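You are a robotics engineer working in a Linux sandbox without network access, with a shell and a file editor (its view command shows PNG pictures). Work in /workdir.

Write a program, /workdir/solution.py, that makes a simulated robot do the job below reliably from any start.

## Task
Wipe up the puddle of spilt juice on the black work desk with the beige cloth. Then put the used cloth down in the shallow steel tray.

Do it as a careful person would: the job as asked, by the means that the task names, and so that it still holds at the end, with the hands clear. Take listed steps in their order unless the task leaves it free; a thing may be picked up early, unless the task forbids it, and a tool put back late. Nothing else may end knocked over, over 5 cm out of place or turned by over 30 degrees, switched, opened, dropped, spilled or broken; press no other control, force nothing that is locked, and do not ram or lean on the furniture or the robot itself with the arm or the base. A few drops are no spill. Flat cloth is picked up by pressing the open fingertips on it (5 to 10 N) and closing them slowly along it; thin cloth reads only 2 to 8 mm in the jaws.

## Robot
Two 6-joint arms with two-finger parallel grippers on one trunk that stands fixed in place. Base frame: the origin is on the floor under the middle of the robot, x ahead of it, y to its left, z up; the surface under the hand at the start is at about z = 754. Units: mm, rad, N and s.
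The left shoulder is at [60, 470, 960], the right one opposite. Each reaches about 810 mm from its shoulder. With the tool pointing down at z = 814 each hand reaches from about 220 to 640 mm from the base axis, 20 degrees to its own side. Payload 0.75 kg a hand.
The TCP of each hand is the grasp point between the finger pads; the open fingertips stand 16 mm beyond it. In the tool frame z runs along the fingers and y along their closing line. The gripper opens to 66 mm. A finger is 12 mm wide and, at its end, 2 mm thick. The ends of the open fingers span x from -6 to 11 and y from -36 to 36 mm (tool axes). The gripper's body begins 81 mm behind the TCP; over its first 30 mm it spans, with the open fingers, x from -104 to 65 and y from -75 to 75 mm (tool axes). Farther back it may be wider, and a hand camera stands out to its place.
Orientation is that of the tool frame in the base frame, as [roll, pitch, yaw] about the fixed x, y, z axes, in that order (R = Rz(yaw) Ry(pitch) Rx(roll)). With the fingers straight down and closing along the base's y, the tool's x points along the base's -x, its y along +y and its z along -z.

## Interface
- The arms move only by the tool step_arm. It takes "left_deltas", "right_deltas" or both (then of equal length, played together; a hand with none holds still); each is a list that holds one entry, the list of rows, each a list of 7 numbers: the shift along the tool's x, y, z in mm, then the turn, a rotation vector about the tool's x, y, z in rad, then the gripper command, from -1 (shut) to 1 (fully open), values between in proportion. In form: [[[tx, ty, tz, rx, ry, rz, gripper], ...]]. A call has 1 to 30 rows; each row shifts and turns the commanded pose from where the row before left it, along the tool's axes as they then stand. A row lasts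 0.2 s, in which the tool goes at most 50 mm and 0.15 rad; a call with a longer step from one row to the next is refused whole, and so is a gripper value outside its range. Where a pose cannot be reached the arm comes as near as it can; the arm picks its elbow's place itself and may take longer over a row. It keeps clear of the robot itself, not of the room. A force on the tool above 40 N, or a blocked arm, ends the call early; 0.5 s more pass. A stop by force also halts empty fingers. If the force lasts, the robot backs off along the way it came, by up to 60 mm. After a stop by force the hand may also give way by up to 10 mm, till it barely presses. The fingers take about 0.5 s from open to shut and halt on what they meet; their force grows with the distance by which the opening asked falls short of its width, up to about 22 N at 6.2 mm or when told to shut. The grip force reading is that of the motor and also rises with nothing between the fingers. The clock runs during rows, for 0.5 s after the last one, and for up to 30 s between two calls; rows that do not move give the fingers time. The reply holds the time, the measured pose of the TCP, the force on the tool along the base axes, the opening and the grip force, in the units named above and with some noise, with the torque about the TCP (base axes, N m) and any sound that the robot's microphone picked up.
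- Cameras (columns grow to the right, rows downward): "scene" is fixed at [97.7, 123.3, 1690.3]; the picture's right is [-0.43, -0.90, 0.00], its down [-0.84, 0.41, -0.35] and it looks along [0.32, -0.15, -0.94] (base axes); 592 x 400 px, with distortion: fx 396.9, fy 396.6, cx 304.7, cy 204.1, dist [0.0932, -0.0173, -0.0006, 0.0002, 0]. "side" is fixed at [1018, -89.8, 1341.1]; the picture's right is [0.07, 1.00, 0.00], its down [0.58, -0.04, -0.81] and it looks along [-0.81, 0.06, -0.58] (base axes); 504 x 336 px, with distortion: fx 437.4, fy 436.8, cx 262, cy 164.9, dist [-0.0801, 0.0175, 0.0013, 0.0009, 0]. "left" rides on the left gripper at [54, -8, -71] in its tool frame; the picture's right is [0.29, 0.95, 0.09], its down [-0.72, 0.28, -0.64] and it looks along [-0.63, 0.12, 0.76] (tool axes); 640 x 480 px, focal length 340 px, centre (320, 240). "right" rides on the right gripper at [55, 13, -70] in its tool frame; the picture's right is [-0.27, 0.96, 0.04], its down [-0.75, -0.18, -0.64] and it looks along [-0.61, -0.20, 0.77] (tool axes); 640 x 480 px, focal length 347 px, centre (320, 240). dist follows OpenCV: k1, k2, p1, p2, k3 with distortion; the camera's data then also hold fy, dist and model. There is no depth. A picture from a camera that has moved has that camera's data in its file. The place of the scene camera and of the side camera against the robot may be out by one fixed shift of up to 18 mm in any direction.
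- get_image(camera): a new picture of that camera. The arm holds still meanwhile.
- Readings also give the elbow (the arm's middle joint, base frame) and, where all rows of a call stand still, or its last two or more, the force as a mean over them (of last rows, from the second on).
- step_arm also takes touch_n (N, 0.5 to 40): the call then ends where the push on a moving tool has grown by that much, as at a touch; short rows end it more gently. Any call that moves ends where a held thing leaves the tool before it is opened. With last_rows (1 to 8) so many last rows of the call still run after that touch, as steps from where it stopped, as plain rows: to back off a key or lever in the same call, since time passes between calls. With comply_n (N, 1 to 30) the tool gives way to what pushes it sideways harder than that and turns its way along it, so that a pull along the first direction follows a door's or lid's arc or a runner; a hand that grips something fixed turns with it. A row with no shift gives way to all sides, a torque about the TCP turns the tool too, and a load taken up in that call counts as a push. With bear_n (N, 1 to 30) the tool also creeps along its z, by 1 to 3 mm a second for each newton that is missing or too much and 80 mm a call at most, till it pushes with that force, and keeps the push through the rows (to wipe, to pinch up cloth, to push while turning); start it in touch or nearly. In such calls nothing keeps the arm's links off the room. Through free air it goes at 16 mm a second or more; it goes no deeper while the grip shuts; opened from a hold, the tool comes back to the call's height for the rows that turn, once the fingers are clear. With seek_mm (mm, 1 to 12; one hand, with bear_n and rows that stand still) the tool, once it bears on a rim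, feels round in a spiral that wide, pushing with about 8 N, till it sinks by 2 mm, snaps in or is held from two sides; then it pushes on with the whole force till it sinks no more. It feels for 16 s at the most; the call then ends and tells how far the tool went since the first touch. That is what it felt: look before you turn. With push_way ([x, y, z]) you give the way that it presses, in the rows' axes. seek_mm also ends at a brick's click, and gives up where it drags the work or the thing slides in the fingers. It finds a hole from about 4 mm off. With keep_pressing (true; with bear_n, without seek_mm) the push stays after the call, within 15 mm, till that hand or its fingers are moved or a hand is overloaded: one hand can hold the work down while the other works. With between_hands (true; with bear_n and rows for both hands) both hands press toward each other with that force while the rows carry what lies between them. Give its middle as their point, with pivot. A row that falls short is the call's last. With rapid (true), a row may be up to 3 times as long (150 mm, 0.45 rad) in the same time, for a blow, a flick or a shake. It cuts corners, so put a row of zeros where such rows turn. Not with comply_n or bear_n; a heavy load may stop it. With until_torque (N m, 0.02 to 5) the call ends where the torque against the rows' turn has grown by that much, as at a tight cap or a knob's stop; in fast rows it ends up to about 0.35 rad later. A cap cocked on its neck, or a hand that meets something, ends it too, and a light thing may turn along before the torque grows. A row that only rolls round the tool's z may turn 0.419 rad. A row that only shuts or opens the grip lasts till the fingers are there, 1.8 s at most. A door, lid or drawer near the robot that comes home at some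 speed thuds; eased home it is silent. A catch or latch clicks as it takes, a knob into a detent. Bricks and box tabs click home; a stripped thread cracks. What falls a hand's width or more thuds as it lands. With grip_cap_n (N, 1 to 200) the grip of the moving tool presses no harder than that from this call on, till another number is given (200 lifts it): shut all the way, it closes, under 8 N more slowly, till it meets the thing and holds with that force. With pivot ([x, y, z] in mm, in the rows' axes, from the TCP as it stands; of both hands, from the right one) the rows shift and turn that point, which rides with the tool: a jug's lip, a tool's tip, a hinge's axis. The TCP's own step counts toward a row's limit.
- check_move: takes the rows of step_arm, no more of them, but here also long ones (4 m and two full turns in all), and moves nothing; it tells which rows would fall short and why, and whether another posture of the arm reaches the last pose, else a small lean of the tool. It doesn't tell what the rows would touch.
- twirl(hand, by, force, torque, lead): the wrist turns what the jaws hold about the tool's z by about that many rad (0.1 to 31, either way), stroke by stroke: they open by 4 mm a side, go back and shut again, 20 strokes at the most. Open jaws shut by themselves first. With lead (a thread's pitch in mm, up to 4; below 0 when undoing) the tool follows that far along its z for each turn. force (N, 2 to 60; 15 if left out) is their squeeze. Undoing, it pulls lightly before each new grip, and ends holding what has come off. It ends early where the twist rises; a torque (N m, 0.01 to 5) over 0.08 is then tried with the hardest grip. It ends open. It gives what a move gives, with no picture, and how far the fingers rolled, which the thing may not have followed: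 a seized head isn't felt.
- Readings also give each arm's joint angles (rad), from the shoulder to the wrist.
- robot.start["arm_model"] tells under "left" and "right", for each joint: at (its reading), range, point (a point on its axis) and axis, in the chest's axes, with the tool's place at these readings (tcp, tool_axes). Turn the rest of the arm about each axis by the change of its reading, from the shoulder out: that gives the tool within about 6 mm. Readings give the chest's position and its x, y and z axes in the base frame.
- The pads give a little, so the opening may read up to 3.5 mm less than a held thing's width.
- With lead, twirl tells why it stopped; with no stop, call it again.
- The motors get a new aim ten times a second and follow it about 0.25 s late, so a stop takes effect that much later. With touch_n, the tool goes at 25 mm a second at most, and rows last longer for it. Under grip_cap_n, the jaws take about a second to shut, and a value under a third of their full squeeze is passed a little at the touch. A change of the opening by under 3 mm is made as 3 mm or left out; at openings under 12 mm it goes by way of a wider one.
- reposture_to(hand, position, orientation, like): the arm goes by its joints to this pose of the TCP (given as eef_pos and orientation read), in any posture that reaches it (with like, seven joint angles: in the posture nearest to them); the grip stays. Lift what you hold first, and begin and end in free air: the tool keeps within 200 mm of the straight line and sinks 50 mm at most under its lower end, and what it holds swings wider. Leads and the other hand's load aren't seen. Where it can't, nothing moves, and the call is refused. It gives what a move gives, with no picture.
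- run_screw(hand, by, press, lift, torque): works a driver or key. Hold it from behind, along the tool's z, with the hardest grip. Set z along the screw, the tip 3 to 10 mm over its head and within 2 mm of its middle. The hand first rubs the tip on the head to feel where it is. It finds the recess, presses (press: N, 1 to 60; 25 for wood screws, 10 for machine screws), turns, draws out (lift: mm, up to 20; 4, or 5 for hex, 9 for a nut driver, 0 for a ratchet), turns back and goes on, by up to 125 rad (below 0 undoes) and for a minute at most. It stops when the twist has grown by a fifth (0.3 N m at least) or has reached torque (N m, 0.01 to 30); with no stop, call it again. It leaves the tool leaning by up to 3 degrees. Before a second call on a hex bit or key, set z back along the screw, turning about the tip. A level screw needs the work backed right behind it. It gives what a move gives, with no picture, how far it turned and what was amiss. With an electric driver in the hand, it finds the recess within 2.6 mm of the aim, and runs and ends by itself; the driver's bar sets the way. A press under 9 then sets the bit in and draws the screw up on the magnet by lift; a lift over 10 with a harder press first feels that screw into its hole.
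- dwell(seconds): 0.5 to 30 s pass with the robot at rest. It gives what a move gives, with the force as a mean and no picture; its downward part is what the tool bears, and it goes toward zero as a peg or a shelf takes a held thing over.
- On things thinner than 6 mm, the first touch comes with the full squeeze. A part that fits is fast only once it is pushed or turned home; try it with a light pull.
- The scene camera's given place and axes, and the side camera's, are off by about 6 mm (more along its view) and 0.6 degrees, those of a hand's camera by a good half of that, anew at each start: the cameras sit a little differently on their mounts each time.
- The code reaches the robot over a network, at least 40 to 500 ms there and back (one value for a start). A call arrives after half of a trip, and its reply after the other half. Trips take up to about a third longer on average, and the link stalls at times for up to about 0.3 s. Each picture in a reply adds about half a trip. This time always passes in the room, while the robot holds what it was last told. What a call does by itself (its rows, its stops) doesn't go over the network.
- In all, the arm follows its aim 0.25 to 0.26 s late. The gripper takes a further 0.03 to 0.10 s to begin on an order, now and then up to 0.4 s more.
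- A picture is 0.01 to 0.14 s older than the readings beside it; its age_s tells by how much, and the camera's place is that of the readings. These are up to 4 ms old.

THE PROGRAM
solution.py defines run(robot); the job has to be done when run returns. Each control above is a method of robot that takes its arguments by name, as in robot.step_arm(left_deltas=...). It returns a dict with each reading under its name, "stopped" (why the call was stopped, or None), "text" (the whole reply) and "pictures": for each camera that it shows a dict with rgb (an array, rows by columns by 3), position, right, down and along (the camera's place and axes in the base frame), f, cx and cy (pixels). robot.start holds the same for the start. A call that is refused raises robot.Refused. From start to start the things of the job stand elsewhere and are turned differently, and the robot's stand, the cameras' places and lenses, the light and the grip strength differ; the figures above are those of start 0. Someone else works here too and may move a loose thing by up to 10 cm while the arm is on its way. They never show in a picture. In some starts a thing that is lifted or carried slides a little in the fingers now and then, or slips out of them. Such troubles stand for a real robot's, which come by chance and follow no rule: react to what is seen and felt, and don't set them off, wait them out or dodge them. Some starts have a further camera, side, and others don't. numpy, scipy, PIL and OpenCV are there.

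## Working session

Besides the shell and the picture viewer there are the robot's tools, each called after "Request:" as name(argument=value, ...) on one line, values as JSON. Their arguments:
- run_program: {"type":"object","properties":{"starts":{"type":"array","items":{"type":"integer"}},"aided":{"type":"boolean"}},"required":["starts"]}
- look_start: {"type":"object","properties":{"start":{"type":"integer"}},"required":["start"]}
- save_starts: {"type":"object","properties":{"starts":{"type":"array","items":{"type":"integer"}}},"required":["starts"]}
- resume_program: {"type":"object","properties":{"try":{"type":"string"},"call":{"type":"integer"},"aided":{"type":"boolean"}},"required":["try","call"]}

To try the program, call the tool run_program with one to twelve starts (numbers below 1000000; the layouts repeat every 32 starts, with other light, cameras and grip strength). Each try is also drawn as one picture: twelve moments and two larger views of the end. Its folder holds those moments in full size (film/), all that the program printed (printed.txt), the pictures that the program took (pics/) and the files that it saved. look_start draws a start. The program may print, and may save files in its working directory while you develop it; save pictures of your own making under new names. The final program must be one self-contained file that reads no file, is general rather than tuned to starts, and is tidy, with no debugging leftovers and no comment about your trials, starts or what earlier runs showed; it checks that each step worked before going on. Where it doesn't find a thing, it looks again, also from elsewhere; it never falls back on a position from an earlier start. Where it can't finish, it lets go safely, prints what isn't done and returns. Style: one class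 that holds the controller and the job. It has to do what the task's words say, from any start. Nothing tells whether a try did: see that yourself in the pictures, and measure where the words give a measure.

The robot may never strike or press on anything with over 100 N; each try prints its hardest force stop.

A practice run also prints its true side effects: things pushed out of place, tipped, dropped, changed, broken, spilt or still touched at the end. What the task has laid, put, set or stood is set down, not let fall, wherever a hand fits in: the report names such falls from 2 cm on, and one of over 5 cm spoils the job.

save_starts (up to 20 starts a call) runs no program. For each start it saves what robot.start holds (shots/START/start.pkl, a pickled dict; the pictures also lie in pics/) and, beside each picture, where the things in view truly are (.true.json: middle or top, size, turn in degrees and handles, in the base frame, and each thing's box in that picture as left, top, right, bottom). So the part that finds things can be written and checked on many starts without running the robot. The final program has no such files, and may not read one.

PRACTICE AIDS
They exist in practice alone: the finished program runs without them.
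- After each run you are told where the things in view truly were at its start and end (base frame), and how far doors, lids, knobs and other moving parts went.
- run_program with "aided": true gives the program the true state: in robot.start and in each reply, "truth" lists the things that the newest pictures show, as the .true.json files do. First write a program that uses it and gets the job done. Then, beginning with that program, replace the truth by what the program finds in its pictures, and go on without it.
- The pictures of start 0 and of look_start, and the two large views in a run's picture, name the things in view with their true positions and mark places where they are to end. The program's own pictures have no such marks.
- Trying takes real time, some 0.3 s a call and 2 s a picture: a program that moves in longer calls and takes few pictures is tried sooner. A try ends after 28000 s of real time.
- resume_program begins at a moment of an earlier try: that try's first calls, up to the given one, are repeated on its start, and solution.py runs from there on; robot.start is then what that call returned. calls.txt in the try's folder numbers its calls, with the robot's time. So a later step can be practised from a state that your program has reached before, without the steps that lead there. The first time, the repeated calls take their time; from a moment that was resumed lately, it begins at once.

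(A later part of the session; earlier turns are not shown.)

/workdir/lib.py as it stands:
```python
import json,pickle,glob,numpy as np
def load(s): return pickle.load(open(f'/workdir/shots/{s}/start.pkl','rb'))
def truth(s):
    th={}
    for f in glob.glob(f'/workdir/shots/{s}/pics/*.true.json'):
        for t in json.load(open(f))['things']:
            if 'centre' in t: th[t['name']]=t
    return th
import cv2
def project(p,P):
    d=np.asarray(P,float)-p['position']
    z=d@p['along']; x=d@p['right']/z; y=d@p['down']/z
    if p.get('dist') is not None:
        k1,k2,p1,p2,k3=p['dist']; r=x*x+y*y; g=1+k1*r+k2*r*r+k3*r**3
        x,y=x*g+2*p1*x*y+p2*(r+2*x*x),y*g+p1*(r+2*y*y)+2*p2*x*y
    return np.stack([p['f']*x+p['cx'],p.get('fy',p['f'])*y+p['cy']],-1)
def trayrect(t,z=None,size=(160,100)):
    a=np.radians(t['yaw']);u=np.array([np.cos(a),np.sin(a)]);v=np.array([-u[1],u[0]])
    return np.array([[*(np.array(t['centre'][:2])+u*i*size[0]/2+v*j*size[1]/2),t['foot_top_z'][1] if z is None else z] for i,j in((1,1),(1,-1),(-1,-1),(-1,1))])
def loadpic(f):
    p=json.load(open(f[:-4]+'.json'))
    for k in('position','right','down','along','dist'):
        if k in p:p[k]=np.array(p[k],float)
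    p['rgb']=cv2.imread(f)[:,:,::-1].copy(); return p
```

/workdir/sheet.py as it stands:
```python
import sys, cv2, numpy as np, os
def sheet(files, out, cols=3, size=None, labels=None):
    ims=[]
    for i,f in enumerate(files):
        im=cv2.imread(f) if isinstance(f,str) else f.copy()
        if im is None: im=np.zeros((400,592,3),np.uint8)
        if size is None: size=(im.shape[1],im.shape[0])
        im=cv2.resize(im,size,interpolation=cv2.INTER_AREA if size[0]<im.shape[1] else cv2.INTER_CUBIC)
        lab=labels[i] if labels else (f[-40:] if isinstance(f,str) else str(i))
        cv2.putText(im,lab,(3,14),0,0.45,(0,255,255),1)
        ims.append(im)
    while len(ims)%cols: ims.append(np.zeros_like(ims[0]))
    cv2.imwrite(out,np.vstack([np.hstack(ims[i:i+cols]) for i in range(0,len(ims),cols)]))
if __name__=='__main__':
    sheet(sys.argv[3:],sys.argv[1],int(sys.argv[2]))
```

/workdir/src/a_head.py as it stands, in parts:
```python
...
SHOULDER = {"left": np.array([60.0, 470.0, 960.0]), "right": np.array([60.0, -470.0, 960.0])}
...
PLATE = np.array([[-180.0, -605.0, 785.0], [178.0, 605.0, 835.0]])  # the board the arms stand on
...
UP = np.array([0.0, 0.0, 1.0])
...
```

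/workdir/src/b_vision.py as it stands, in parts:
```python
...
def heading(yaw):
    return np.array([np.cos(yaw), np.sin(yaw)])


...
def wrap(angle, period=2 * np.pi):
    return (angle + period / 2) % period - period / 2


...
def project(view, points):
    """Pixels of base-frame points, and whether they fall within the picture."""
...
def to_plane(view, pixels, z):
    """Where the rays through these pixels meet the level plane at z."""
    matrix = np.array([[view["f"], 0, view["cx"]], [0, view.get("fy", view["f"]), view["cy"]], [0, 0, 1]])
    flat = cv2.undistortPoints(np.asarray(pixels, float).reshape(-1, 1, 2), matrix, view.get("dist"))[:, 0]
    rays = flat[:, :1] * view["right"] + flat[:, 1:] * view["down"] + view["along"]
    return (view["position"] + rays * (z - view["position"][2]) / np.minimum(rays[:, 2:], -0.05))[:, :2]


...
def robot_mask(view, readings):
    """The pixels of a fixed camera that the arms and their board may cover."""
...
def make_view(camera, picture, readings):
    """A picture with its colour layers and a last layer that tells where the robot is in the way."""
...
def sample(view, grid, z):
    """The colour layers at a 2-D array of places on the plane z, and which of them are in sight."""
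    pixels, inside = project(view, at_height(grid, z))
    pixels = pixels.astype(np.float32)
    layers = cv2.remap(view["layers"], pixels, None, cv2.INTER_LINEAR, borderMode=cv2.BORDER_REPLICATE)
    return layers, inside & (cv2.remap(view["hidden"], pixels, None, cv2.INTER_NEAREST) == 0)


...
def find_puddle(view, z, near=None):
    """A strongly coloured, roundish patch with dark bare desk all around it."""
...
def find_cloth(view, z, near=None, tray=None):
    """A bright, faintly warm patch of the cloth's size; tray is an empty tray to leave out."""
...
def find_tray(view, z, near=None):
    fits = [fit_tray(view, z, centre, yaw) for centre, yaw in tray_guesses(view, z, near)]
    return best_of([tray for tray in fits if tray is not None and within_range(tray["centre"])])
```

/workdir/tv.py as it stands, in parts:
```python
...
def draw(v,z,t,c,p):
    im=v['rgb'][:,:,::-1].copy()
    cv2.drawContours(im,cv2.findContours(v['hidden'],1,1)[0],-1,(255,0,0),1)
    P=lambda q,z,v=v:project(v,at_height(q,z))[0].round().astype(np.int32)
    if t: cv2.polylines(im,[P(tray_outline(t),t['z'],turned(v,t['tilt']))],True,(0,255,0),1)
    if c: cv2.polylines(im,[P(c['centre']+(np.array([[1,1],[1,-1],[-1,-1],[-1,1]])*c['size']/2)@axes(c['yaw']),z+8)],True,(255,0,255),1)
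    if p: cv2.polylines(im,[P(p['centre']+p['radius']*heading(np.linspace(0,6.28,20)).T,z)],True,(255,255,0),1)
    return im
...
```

```bash
cd /workdir && python3 sheet.py view/a.png 2 start0/pics/000_scene.png start0/pics/000_side.png start0/pics/000_left.png start0/pics/000_right.png; cat shots/0/pics/*scene.true.json | head -c 5000; ls runs/*/ ; cat runs/006_start1/printed.txt | cut -c1-260
```

```text
{"time_s": 0.0, "things": [{"name": "beige cloth", "centre": [529.0, -280.0, 759.0], "corners": [[601.0, -358.0, 762.0], [623.0, -208.0, 762.0], [460.0, -201.0, 761.0], [440.0, -337.0, 758.0]], "top_z": 775.0, "own_corners": [[623.0, -208.0, 762.0], [615.0, -222.0, 765.0], [611.0, -246.0, 768.0], [620.0, -207.0, 758.0]], "lies_open": 0.26, "box": [328, 96, 404, 163]}, {"name": "steel tool tray", "top": [398.0, 236.0, 757.0], "size": [144.0, 84.0], "yaw": 96.0}, {"name": "steel tool tray", "centre": [398.0, 236.0, 763.0], "size": [160.0, 100.0, 18.0], "yaw": 96.0, "tilt": 0, "foot_top_z": [754.0, 772.0], "box": [169, 223, 243, 291]}, {"name": "nail sticker sheet", "centre": [502.0, -133.0, 754.0], "corners": [[537.0, -171.0, 754.0], [530.0, -90.0, 754.0], [468.0, -95.0, 754.0], [475.0, -177.0, 754.0]], "top_z": 755.0, "own_corners": [[475.0, -177.0, 754.0], [537.0, -171.0, 754.0], [530.0, -90.0, 754.0], [468.0, -95.0, 754.0]], "lies_open": 1.0, "box": [305, 145, 341, 178]}, {"name": "pink bead pouch", "centre": [603.0, 146.0, 757.0], "corners": [[651.0, 165.0, 756.0], [571.0, 183.0, 757.0], [558.0, 127.0, 757.0], [637.0, 108.0, 755.0]], "top_z": 760.0}, {"name": "silver stud pouch", "centre": [601.0, 71.0, 757.0], "corners": [[655.0, 37.0, 755.0], [655.0, 105.0, 755.0], [550.0, 105.0, 757.0], [550.0, 37.0, 757.0]], "top_z": 760.0, "box": [222, 142, 250, 177]}, {"name":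 "gold stud pouch", "centre": [620.0, -171.0, 757.0], "corners": [[658.0, -161.0, 758.0], [600.0, -140.0, 757.0], [584.0, -183.0, 757.0], [642.0, -204.0, 756.0]], "top_z": 760.0, "box": [307, 109, 325, 130]}, {"name": "empty film wrapper", "centre": [616.0, 10.0, 756.0], "corners": [[655.0, 14.0, 754.0], [580.0, 28.0, 758.0], [577.0, 6.0, 754.0], [651.0, -8.0, 759.0]], "top_z": 761.0, "own_corners": [[580.0, 28.0, 758.0], [577.0, 6.0, 754.0], [651.0, -8.0, 759.0], [655.0, 14.0, 754.0]], "lies_open": 0.87, "box": [248, 134, 263, 161]}, {"name": "black bead pouch", "centre": [597.0, -80.0, 761.0], "corners": [[650.0, -93.0, 760.0], [629.0, -35.0, 766.0], [547.0, -65.0, 759.0], [569.0, -123.0, 755.0]], "top_z": 766.0, "box": [272, 124, 308, 156]}, {"name": "pearl bead pouch", "centre": [642.0, -57.0, 757.0], "corners": [[696.0, -34.0, 754.0], [600.0, -19.0, 757.0], [590.0, -80.0, 757.0], [687.0, -96.0, 755.0]], "top_z": 760.0, "box": [261, 113, 289, 147]}, {"name": "clear box lid", "centre": [664.0, 309.0, 760.0], "size": [209.0, 100.0, 12.0], "yaw": -113.0, "tilt": 180, "foot_top_z": [754.0, 766.0], "box": [92, 155, 183, 197]}]}runs/003_start0/:
calls.txt
film
film.png
pics
printed.txt
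solution.py

runs/004_start0/:
calls.txt
film
film.png
pics
printed.txt
solution.py

runs/005_start0/:
calls.txt
film
film.png
pics
printed.txt
solution.py

runs/006_start1/:
calls.txt
film
film.png
pics
printed.txt
solution.py
move t=3.3 left pos=[328.4 468.7 990.8] err=[-1.6 -1.3 -9.2] rerr=[-1.3  1.  -0.4] F=[3.3, -1.0, -8.0] T=[0.1, -0.38, -0.02] w=66.0 gf=0.1 q=[-0.012, -0.257, 0.0, 2.08, 0.023, 1.337, -0.024] stop=None
move t=5.6 right pos=[ 555.4 -271.2  872.1] err=[-2.6  1.8  0.1] rerr=[ 0.   0.2 -0. ] F=[-21.5, -7.8, -3.0] T=[0.22, -0.36, -0.05] w=66.0 gf=0.1 q=[0.38, 0.726, 0.0, 1.091, 0.002, 1.33, 0.431] stop=None
move t=7.6 right pos=[ 560.7 -269.7  797.9] err=[2.7 3.3 5.9] rerr=[ 0.1 -0.2 -0. ] F=[5.1, 2.8, 5.8] T=[-0.1, 0.36, -0.04] w=66.0 gf=0.1 q=[0.38, 0.84, 0.0, 1.138, 0.002, 1.161, 0.431] stop=None
move t=8.7 right pos=[ 560.4 -269.8  787.6] err=[2.4 3.2 5.6] rerr=[ 0.1 -0.1 -0. ] F=[3.4, 1.2, 4.8] T=[-0.17, 0.44, -0.06] w=66.0 gf=0.1 q=[0.38, 0.855, 0.0, 1.143, 0.002, 1.14, 0.431] stop=None
move t=9.9 right pos=[ 559.6 -270.   776.9] err=[1.6 3.  4.9] rerr=[ 0.1 -0.2 -0. ] F=[0.8, 0.3, 5.2] T=[-0.14, 0.41, -0.05] w=66.0 gf=0.1 q=[0.38, 0.871, 0.0, 1.152, 0.002, 1.117, 0.431] stop=None
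move t=10.8 right pos=[ 560.6 -269.7  775.6] err=[2.6 3.3 8.6] rerr=[ 0.2 -0.4 -0. ] F=[2.9, 1.9, 7.4] T=[-0.18, 0.42, -0.04] w=66.0 gf=0.0 q=[0.38, 0.873, 0.0, 1.152, 0.002, 1.108, 0.431] stop=None
move t=11.8 right pos=[ 562.  -269.3  774.6] err=[ 4.   3.7 12.6] rerr=[ 0.4 -0.8 -0. ] F=[1.1, 0.7, 11.7] T=[-0.16, 0.44, -0.07] w=66.0 gf=0.1 q=[0.38, 0.874, 0.0, 1.152, 0.002, 1.098, 0.431] stop=None
move t=12.8 right pos=[ 563.  -268.9  774.3] err=[ 5.   4.1 17.3] rerr=[ 0.4 -1.1 -0. ] F=[-10.1, -3.0, 15.5] T=[-0.31, 0.56, -0.07] w=66.0 gf=0.1 q=[0.38, 0.876, 0.0, 1.152, 0.002, 1.093, 0.431] stop=None
close t=17.1 right pos=[ 565.5 -267.9  774.3] err=[ 7.5  5.1 17.3] rerr=[ 0.8 -1.8 -0.1] F=[-3.3, -0.1, 15.2] T=[-0.11, 0.07, 0.0] w=10.6 gf=26.3 q=[0.379, 0.876, 0.0, 1.152, 0.003, 1.08, 0.431] stop=None
   truth {'name': 'beige cloth', 'centre': [564.0, -269.0, 763.0], 'corners': [[635.0, -333.0, 761.0], [646.0, -204.0, 760.0], [488.0, -214.0, 764.0], [487.0, -324.0, 756.0]], 'top_z': 791.0, 'own_corners': [[646.0, -204.0, 760.0], [640.0, -218.0, 763.0], [641
move t=20.2 right pos=[ 554.4 -272.   879.4] err=[ -3.6   1.  -22.6] rerr=[-0.8  2.2 -0.1] F=[-2.0, -0.1, -9.8] T=[0.13, -0.39, -0.02] w=9.9 gf=24.9 q=[0.38, 0.745, 0.0, 1.03, 0.003, 1.408, 0.431] stop=None
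   truth {'name': 'beige cloth', 'centre': [552.0, -272.0, 851.0], 'corners': [[634.0, -246.0, 806.0], [475.0, -227.0, 850.0], [471.0, -301.0, 834.0], [630.0, -297.0, 818.0]], 'top_z': 891.0, 'own_corners': [[634.0, -246.0, 797.0], [623.0, -240.0, 822.0], [624
move t=24.4 right pos=[264.5 -18.2 902.2] err=[ 2.5 -3.2  0.2] rerr=[-0.4 -0.3 -1. ] F=[-8.6, -18.9, -2.7] T=[0.33, -0.28, -0.12] w=9.9 gf=24.4 q=[1.148, 0.555, 0.0, 1.293, -0.009, 1.3, -0.351] stop=None
   truth {'name': 'beige cloth', 'centre': [262.0, -14.0, 872.0], 'corners': [[296.0, -90.0, 860.0], [282.0, 66.0, 840.0], [221.0, 54.0, 834.0], [229.0, -97.0, 865.0]], 'top_z': 914.0, 'own_corners': [[223.0, 55.0, 817.0], [217.0, 41.0, 844.0], [220.0, 47.0, 8
move t=27.9 right pos=[266.  -14.4 845.7] err=[4.  0.6 3.7] rerr=[-0.  -0.4 -0.7] F=[1.9, 4.2, 6.1] T=[-0.37, 0.17, -0.18] w=9.9 gf=24.6 q=[1.148, 0.632, 0.0, 1.356, -0.009, 1.154, -0.354] stop=None
   truth {'name': 'beige cloth', 'centre': [264.0, -11.0, 816.0], 'corners': [[298.0, -86.0, 803.0], [285.0, 69.0, 784.0], [223.0, 58.0, 777.0], [231.0, -93.0, 808.0]], 'top_z': 858.0, 'own_corners': [[225.0, 58.0, 761.0], [219.0, 44.0, 788.0], [222.0, 51.0, 8
move t=29.6 right pos=[265.5 -14.8 826. ] err=[3.5 0.2 4. ] rerr=[-0.  -0.4 -0.7] F=[3.3, 3.4, 5.2] T=[-0.38, 0.19, -0.18] w=9.9 gf=24.4 q=[1.15, 0.66, 0.0, 1.377, -0.009, 1.103, -0.354] stop=None
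   truth {'name': 'beige cloth', 'centre': [264.0, -10.0, 797.0], 'corners': [[297.0, -88.0, 801.0], [300.0, 68.0, 785.0], [221.0, 63.0, 758.0], [231.0, -94.0, 789.0]], 'top_z': 838.0, 'own_corners': [[221.0, 63.0, 758.0], [223.0, 55.0, 773.0], [224.0, 56.0, 8
move t=31.2 right pos=[265.6 -14.7 811.8] err=[3.6 0.3 4.8] rerr=[-0.  -0.4 -0.7] F=[1.5, 3.8, 5.3] T=[-0.39, 0.22, -0.18] w=9.9 gf=24.6 q=[1.15, 0.684, 0.0, 1.386, -0.009, 1.07, -0.354] stop=None
   truth {'name': 'beige cloth', 'centre': [264.0, -10.0, 786.0], 'corners': [[303.0, -90.0, 763.0], [305.0, 70.0, 781.0], [221.0, 63.0, 758.0], [221.0, -91.0, 780.0]], 'top_z': 824.0, 'own_corners': [[221.0, 63.0, 758.0], [221.0, 58.0, 767.0], [223.0, 56.0, 8
open t=33.9 right pos=[265.5 -14.7 811.3] err=[3.5 0.3 4.3] rerr=[-0.  -0.4 -0.8] F=[-0.1, -1.1, 0.6] T=[0.02, 0.04, -0.03] w=39.8 gf=0.1 q=[1.15, 0.684, 0.0, 1.386, -0.009, 1.07, -0.353] stop=None
   truth {'name': 'beige cloth', 'centre': [260.0, -10.0, 782.0], 'corners': [[302.0, -92.0, 763.0], [304.0, 74.0, 775.0], [213.0, 60.0, 795.0], [213.0, -94.0, 772.0]], 'top_z': 817.0, 'own_corners': [[221.0, 63.0, 758.0], [221.0, 56.0, 765.0], [213.0, 60.0, 7
move t=37.4 right pos=[263.2 -19.3 881.8] err=[  1.2  -4.3 -20.2] rerr=[-2.3  0.5 -0.1] F=[-0.5, -2.0, -9.4] T=[0.36, -0.15, -0.02] w=39.8 gf=0.0 q=[1.15, 0.595, 0.0, 1.293, -0.009, 1.295, -0.363] stop=None
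   truth {'name': 'beige cloth', 'centre': [257.0, -11.0, 780.0], 'corners': [[302.0, -92.0, 764.0], [303.0, 74.0, 776.0], [206.0, 61.0, 786.0], [213.0, -95.0, 772.0]], 'top_z': 810.0, 'own_corners': [[221.0, 62.0, 758.0], [220.0, 52.0, 762.0], [206.0, 61.0, 7
move t=41.1 right pos=[ 332.  -396.7  948.4] err=[ 2.   3.3 -1.6] rerr=[0.3 0.3 0.7] F=[13.3, 3.8, -0.6] T=[0.0, -0.23, 0.06] w=39.8 gf=0.1 q=[0.26, -0.175, 0.0, 2.149, 0.005, 1.171, 0.244] stop=None
   truth {'name': 'beige cloth', 'centre': [257.0, -11.0, 780.0], 'corners': [[302.0, -92.0, 764.0], [303.0, 74.0, 776.0], [206.0, 61.0, 786.0], [213.0, -95.0, 772.0]], 'top_z': 810.0, 'own_corners': [[221.0, 62.0, 758.0], [220.0, 52.0, 762.0], [206.0, 61.0, 7
```

View /workdir/view/a.png

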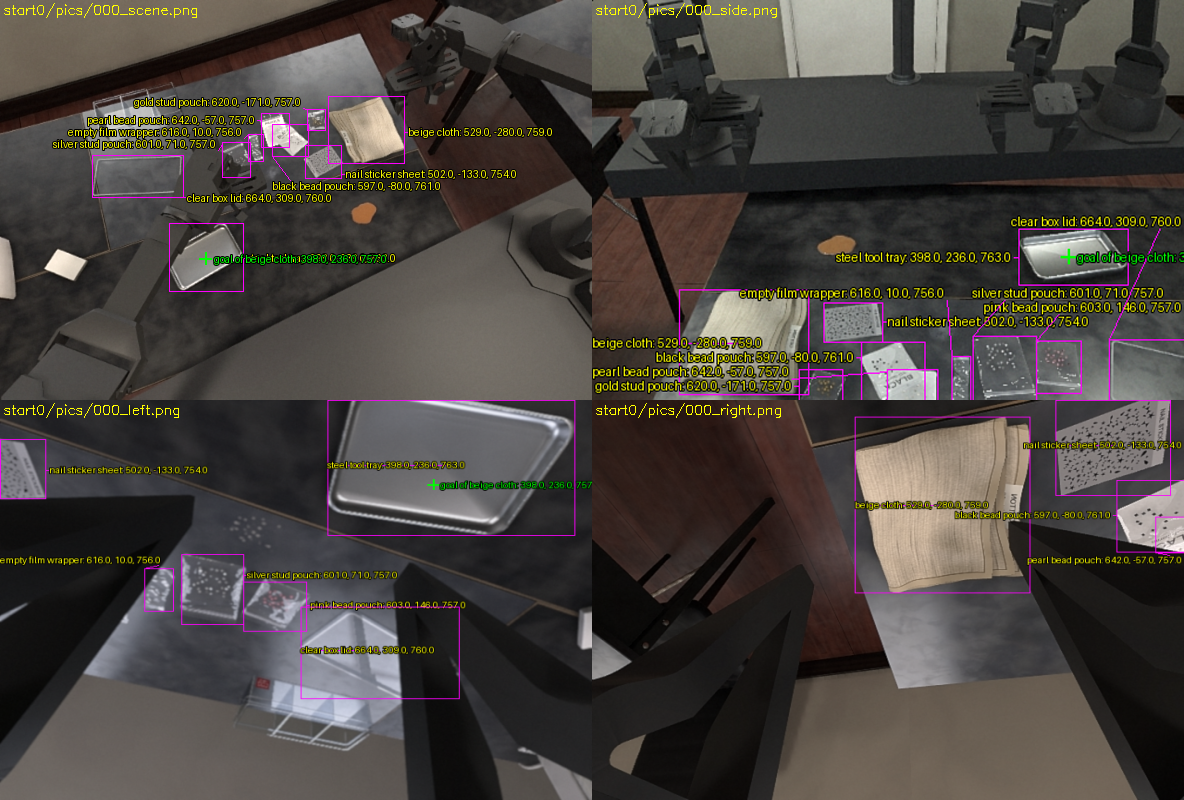

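```bash
cd /workdir && cat > tv2.py <<'EOF'
import os,time,sys
from lib import load,truth,trayrect
from sheet import sheet
from tv import *
ims=[];labs=[]
for s in sorted(int(s) for s in os.listdir('shots')):
    d=load(s);th=truth(s)
    for cam in ('left','right'):
        v=make_view(cam,d['pictures'][cam],d)
        t=c=None;o='';bad=False
        if sys.argv[1]=='tray' and 'steel tool tray' in th:
            T=th['steel tool tray']
            R=trayrect(T); 
            pts=np.array([R[i]*(1-a)+R[(i+1)%4]*a for i in range(4) for a in np.linspace(0,1,5)])
            vis=sample(v,pts[None,:,:2],R[0,2])[1].mean()
            dist=np.linalg.norm(np.array(T['centre'])-v['position'])
            if vis>0.7 and dist<480:
                t=find_tray(v,750.,near=np.array(T['centre'][:2]))
                o=f'{s} {cam} vis={vis:.2f} d={dist:.0f} '
                if t: 
                    e=t['centre']-T['centre'][:2]
                    o+=f"sc={t['score']:.2f} e={t['error']:.1f} w={int(t['whole'])} {e.round()} dz={t['z']-T['foot_top_z'][1]:.0f} {np.degrees(wrap(t['yaw']-np.radians(T['yaw']),np.pi)):.1f} tilt={np.degrees(t['tilt'][:2]).round(1)}"
                else: o+='NONE';bad=True
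        if sys.argv[1]=='cloth' and 'beige cloth' in th:
            T=th['beige cloth'];R=np.array(T['corners'])
            pts=np.array([R[i]*(1-a)+R[(i+1)%4]*a for i in range(4) for a in np.linspace(0,1,5)])
            vis=sample(v,pts[None,:,:2],R[0,2])[1].mean()
            dist=np.linalg.norm(np.array(T['centre'])-v['position'])
            if vis>0.7 and dist<480:
                c=find_cloth(v,750.,near=np.array(T['centre'][:2]))
                o=f'{s} {cam} vis={vis:.2f} d={dist:.0f} '
                if c: o+=f"sc={c['score']:.2f} w={int(c['whole'])} {c['size'].round()} {(c['centre']-T['centre'][:2]).round()}"
                else: o+='NONE';bad=True
        if o:
            print(o)
            ims.append((not bad,f'{s} {cam}',draw(v,750.,t,c,None)))
ims.sort(key=lambda a:a[0])
sheet([a[2] for a in ims[:12]],'view/a.png',4,(480,360),[a[1] for a in ims[:12]])
EOF
python3 tv2.py tray
```

```text
0 left vis=0.90 d=302 sc=1.19 e=0.1 w=0 [-11.   2.] dz=4 2.0 tilt=[ 2.7 -0.8]
5 left vis=0.75 d=275 sc=1.20 e=0.0 w=0 [ 3. -1.] dz=-8 1.0 tilt=[ 0.6 -0. ]
9 left vis=0.80 d=381 sc=1.19 e=0.1 w=0 [-6. -3.] dz=-1 0.3 tilt=[2.5 0.4]
10 left vis=1.00 d=344 sc=1.44 e=0.6 w=1 [-1.  4.] dz=-1 0.1 tilt=[ 3.7 -3.3]
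13 left vis=0.85 d=282 sc=1.20 e=0.0 w=0 [ 1. -4.] dz=-8 1.7 tilt=[-1.6  1.1]
15 left vis=0.75 d=417 sc=1.19 e=0.1 w=0 [43.  7.] dz=-15 3.2 tilt=[-3. -4.]
17 left vis=0.90 d=327 sc=1.49 e=0.1 w=1 [ 2. -2.] dz=-9 -3.6 tilt=[-1.2  2.7]
20 left vis=1.00 d=443 sc=1.49 e=0.1 w=1 [-1.  4.] dz=-6 2.2 tilt=[0.3 1.8]
23 left vis=0.85 d=389 sc=0.84 e=0.0 w=0 [10.  1.] dz=-7 -0.8 tilt=[ 0.7 -0.2]
25 left vis=1.00 d=347 sc=1.32 e=1.7 w=1 [36.  2.] dz=8 0.1 tilt=[-2.8 -7.5]
29 left vis=0.90 d=278 sc=1.44 e=0.6 w=1 [-4.  4.] dz=3 5.1 tilt=[0.7 1. ]
32 left vis=1.00 d=399 sc=1.45 e=0.5 w=1 [-3.  1.] dz=-6 3.0 tilt=[ 1.8 -2.2]
35 left vis=0.90 d=372 sc=1.49 e=0.1 w=1 [0. 9.] dz=-9 0.8 tilt=[ 1.6 -2. ]
40 left vis=1.00 d=383 sc=1.48 e=0.2 w=1 [-1. -6.] dz=-3 -2.4 tilt=[ 0.5 -1.2]
72 left vis=1.00 d=356 sc=1.48 e=0.2 w=1 [-5. -2.] dz=-1 -2.2 tilt=[ 1.7 -0.7]
103 left vis=0.80 d=390 sc=1.20 e=0.0 w=0 [-4.  2.] dz=-2 1.0 tilt=[ 1.2 -2. ]
107 left vis=0.85 d=326 sc=1.48 e=0.2 w=1 [ 4. 13.] dz=-9 0.3 tilt=[ 2.3 -4.7]
109 left vis=0.85 d=280 sc=1.49 e=0.1 w=1 [1. 3.] dz=-6 1.3 tilt=[-0.7  1.5]
111 left vis=0.75 d=378 sc=1.19 e=0.1 w=0 [36.  6.] dz=-16 3.2 tilt=[-3.2 -4.6]
115 left vis=0.85 d=301 sc=1.19 e=0.1 w=0 [ 3. -4.] dz=-3 -2.7 tilt=[-0.9  4. ]
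118 left vis=1.00 d=329 sc=1.47 e=0.3 w=1 [-7. -7.] dz=-8 4.4 tilt=[1.2 1. ]
119 left vis=0.75 d=413 sc=1.40 e=0.3 w=1 [-1. -2.] dz=-10 -0.3 tilt=[ 0.  -0.4]
121 left vis=0.85 d=277 sc=1.20 e=0.0 w=0 [-4.  3.] dz=-8 -1.1 tilt=[-3.5  0.6]
126 left vis=0.75 d=314 sc=1.20 e=0.0 w=0 [ 0. -3.] dz=-8 -3.0 tilt=[1.6 2. ]
128 left vis=1.00 d=321 sc=1.46 e=0.4 w=1 [-7.  3.] dz=2 2.9 tilt=[ 2.  -2.5]
131 left vis=1.00 d=326 sc=1.44 e=0.6 w=1 [7. 7.] dz=-5 1.1 tilt=[ 0.9 -2.3]
```

View /workdir/view/a.png

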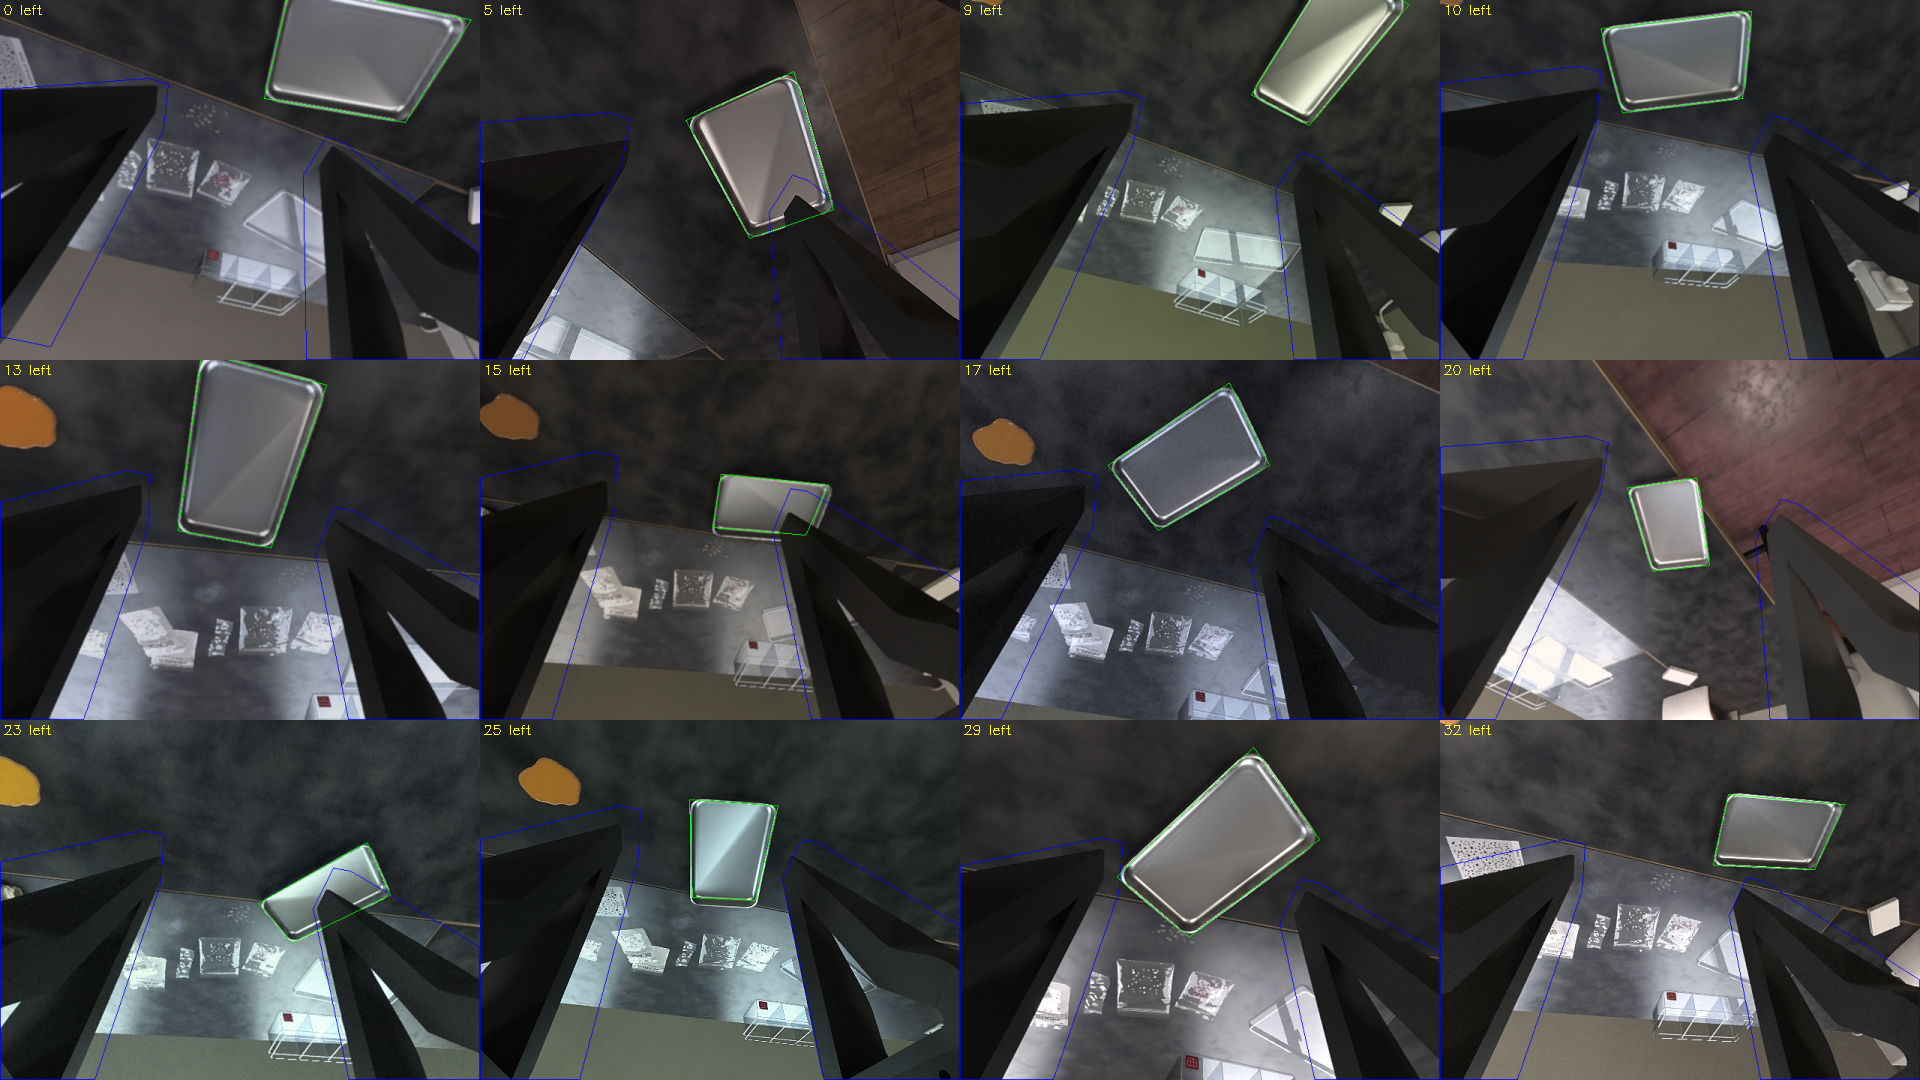

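```bash
cd /workdir && cat > t3.py <<'EOF'
from tv import *
import pickle
d=load(0)
for j in d['arm_model']['right']['joints'] if 'joints' in d['arm_model']['right'] else [d['arm_model']['right']]: print(j)
v=make_view('side',d['pictures']['side'],d)
print('pole',to_plane(v,[[310*504/592,78*336/400]],833))
res={}
rows=[]
for s in sorted(int(s) for s in os.listdir('shots')):
    d=load(s);th=truth(s)
    v=make_view('scene',d['pictures']['scene'],d)
    aim=to_plane(v,[[v['cx'],v['cy']]],750)[0]
    t=find_tray(v,750.);c=find_cloth(v,750.,tray=t);p=find_puddle(v,750.)
    res[s]=dict(t=t,c=c,p=p,aim=aim,pos=v['position'])
    if 'steel tool tray' in th and 'beige cloth' in th:
        T=np.array(th['steel tool tray']['centre'][:2]);C=np.array(th['beige cloth']['centre'][:2])
        rows.append([*v['position'],np.linalg.norm(T-aim),np.linalg.norm(C-aim)])
        if t and c and t['whole'] and c['whole']: res[s]['rel']=((t['centre']-T)-(c['centre']-C),T-C)
        if abs(v['position'][1])>250 or abs(aim[1])>300: print(s,v['position'].round(),aim.round(),T,C)
rows=np.array(rows);print(np.percentile(rows,[0,10,50,90,100],axis=0).round())
E=np.array([[r['rel'][0]@r['rel'][1]/np.linalg.norm(r['rel'][1]),np.cross(r['rel'][0],r['rel'][1])/np.linalg.norm(r['rel'][1]),np.linalg.norm(r['rel'][1])] for r in res.values() if 'rel' in r and np.linalg.norm(r['rel'][0])<60])
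print(len(E),E.mean(0),E.std(0))
pickle.dump(res,open('res.pkl','wb'))
EOF
python3 t3.py 2>&1 | cut -c1-250; grep -h "F=" runs/00[345]*/printed.txt | python3 -c "
import sys,re,numpy as np
o=[]
for l in sys.stdin:
    m=re.search(r'F=(\[.*?\]).*q=(\[.*?\])',l)
    if m: F=eval(m[1]);q=eval(m[2]);o.append((q[3],round(float(np.linalg.norm(F)),1)))
print(sorted(o)[:12])"
```

```text
/workdir/t3.py:21: DeprecationWarning: Arrays of 2-dimensional vectors are deprecated. Use arrays of 3-dimensional vectors instead. (deprecated in NumPy 2.0)
  E=np.array([[r['rel'][0]@r['rel'][1]/np.linalg.norm(r['rel'][1]),np.cross(r['rel'][0],r['rel'][1])/np.linalg.norm(r['rel'][1]),np.linalg.norm(r['rel'][1])] for r in res.values() if 'rel' in r and np.linalg.norm(r['rel'][0])<60])
{'at': [0.41382, 0.23422, 0.0, 1.52577, 0.0007, 1.39469, 0.41225], 'range': [[-3.05433, 3.05433], [-1.81514, 1.22173], [0.0, 0.0], [0.03491, 3.10669], [-3.05433, 3.05433], [-1.8326, 2.19911], [-3.05433, 3.05433]], 'point': [[60.0, -470.0, -48.0], [60
pole [[-201.78795759    3.64037592]]
3 [ 600. -302. 1734.] [ 481. -366.] [ 646. -241.] [ 578. -655.]
9 [ 501.  261. 1689.] [394. -65.] [310. 257.] [ 568. -251.]
14 [ 714. -594. 1833.] [ 298. -598.] [ 523. -770.] [  208. -1073.]
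16 [ 295. -354. 1644.] [396.  69.] [284. 104.] [ 643. -199.]
27 [ 497.  398. 2071.] [325.  -1.] [287. 288.] [ 650. -196.]
30 [   3. -671. 1814.] [ 431. -580.] [ 454. -657.] [  368. -1059.]
105 [ 287.  442. 2023.] [301. -47.] [310. 257.] [ 568. -251.]
107 [ 463. -266. 1614.] [390.  71.] [378. 109.] [ 633. -131.]
115 [ 270.  346. 1640.] [386. -56.] [440. 233.] [ 644. -154.]
117 [ 128. -300. 1761.] [377.  51.] [246. 343.] [ 589. -144.]
120 [ 339. -312. 1668.] [403.  51.] [308. 114.] [ 645. -215.]
135 [ 620. -419. 1828.] [ 499. -500.] [ 700. -462.] [ 607. -922.]
[[-120. -671. 1603.   40.  191.]
 [  51. -255. 1631.  131.  243.]
 [ 270.   -9. 1682.  209.  305.]
 [ 600.  223. 1832.  309.  364.]
 [ 750.  442. 2071.  367.  484.]]
17 [ -0.82267311  -1.80171493 457.31746794] [ 5.33670517  3.39076606 67.22808841]
[(0.541, 31.6), (0.948, 9.6), (1.183, 13.6), (1.222, 10.3), (1.285, 20.3), (1.288, 19.8), (1.333, 7.3), (1.335, 7.7), (1.347, 7.4), (1.347, 8.6), (1.347, 19.5), (1.349, 12.9)]
```

```bash
cd /workdir && cat > t4.py <<'EOF'
from tv import *
import pickle
d=load(0)
m=d['arm_model']['right']
for k in m: print(k,m[k])
P=np.array(m['point']);print(np.linalg.norm(P[3]-P[1]),np.linalg.norm(P[5]-P[3]),np.linalg.norm(np.array(m['tcp'])-P[5]))
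res=pickle.load(open('res.pkl','rb'))
def fake(az,r,z):
    o={}
    for h,sg in (('left',-1),('right',1)):
        a=np.radians(az)*sg;S=SHOULDER[h]
        tcp=np.array([*(S[:2]+r*heading(a)),z]);W=tcp+200*UP
        ch=W-S;L=np.linalg.norm(ch);n=UP-ch*ch[2]/L**2;n/=np.linalg.norm(n)
        o[h+'_eef_pos']=tcp;o[h+'_elbow']=S+ch/2+n*np.sqrt(303**2-L*L/4)
        o[h+'_orientation']=(Rotation.from_euler('z',a)*Rotation.from_matrix(np.diag([-1.,1,-1]))).as_euler('xyz')
    return o
for az,r,z in ((0,220,1020),(45,220,1020),(70,220,1020),(90,220,1020),(-45,220,1020),(-90,220,1020),(120,220,1020)):
    bad=[]
    for s in res:
        d=load(s);th=truth(s)
        pts=[]
        if 'steel tool tray' in th: pts+=list(trayrect(th['steel tool tray']))
        if 'beige cloth' in th: pts+=th['beige cloth']['corners']
        if res[s]['p'] and s!=28: pts+=[[*res[s]['p']['centre'],750]]
        if not pts: continue
        v=dict(d['pictures']['scene'])
        for k in ('position','right','down','along','dist'): v[k]=np.array(v[k],float)
        PL=PLATE.copy();PLATE[:,0]-=5000
        mask=robot_mask(v,fake(az,r,z));PLATE[:]=PL
        px,ins=project(v,np.array(pts));px=px[ins].astype(int)
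        if mask[px[:,1],px[:,0]].any(): bad.append(s)
        if az==0 and not ins.all(): print('outside picture',s)
    print(az,len(bad),bad)
EOF
python3 t4.py 2>&1 | cut -c1-400
```

```text
at [0.41382, 0.23422, 0.0, 1.52577, 0.0007, 1.39469, 0.41225]
range [[-3.05433, 3.05433], [-1.81514, 1.22173], [0.0, 0.0], [0.03491, 3.10669], [-3.05433, 3.05433], [-1.8326, 2.19911], [-3.05433, 3.05433]]
point [[60.0, -470.0, -48.0], [60.0, -470.0, 0.0], [60.0, -470.0, 0.0], [176.8, -418.7, 278.0], [356.7, -339.7, 240.4], [446.6, -300.3, 221.5], [445.3, -300.7, 116.8]]
axis [[0.0, 0.0, 1.0], [-0.402, 0.9156, 0.0], [0.0, 0.0, 0.0], [-0.402, 0.9156, 0.0], [0.8993, 0.3949, -0.1881], [-0.4019, 0.9157, 0.0007], [-0.0122, -0.0046, -0.9999]]
slides [False, False, False, False, False, False, False]
tcp [444.2, -301.2, 21.8]
tool_axes [[-0.9999, -0.0005, 0.0115], [-0.0006, 1.0, -0.0046], [-0.0115, -0.0046, -0.9999]]
305.8724080396923 300.00474996239643 199.71644899707184
outside picture 72
outside picture 107
outside picture 109
outside picture 111
outside picture 139
0 0 []
45 12 [0, 1, 6, 7, 27, 28, 32, 101, 103, 105, 134, 137]
70 11 [7, 21, 37, 100, 102, 103, 105, 117, 123, 134, 137]
90 4 [7, 37, 134, 137]
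-45 2 [30, 122]
-90 1 [122]
120 0 []
```

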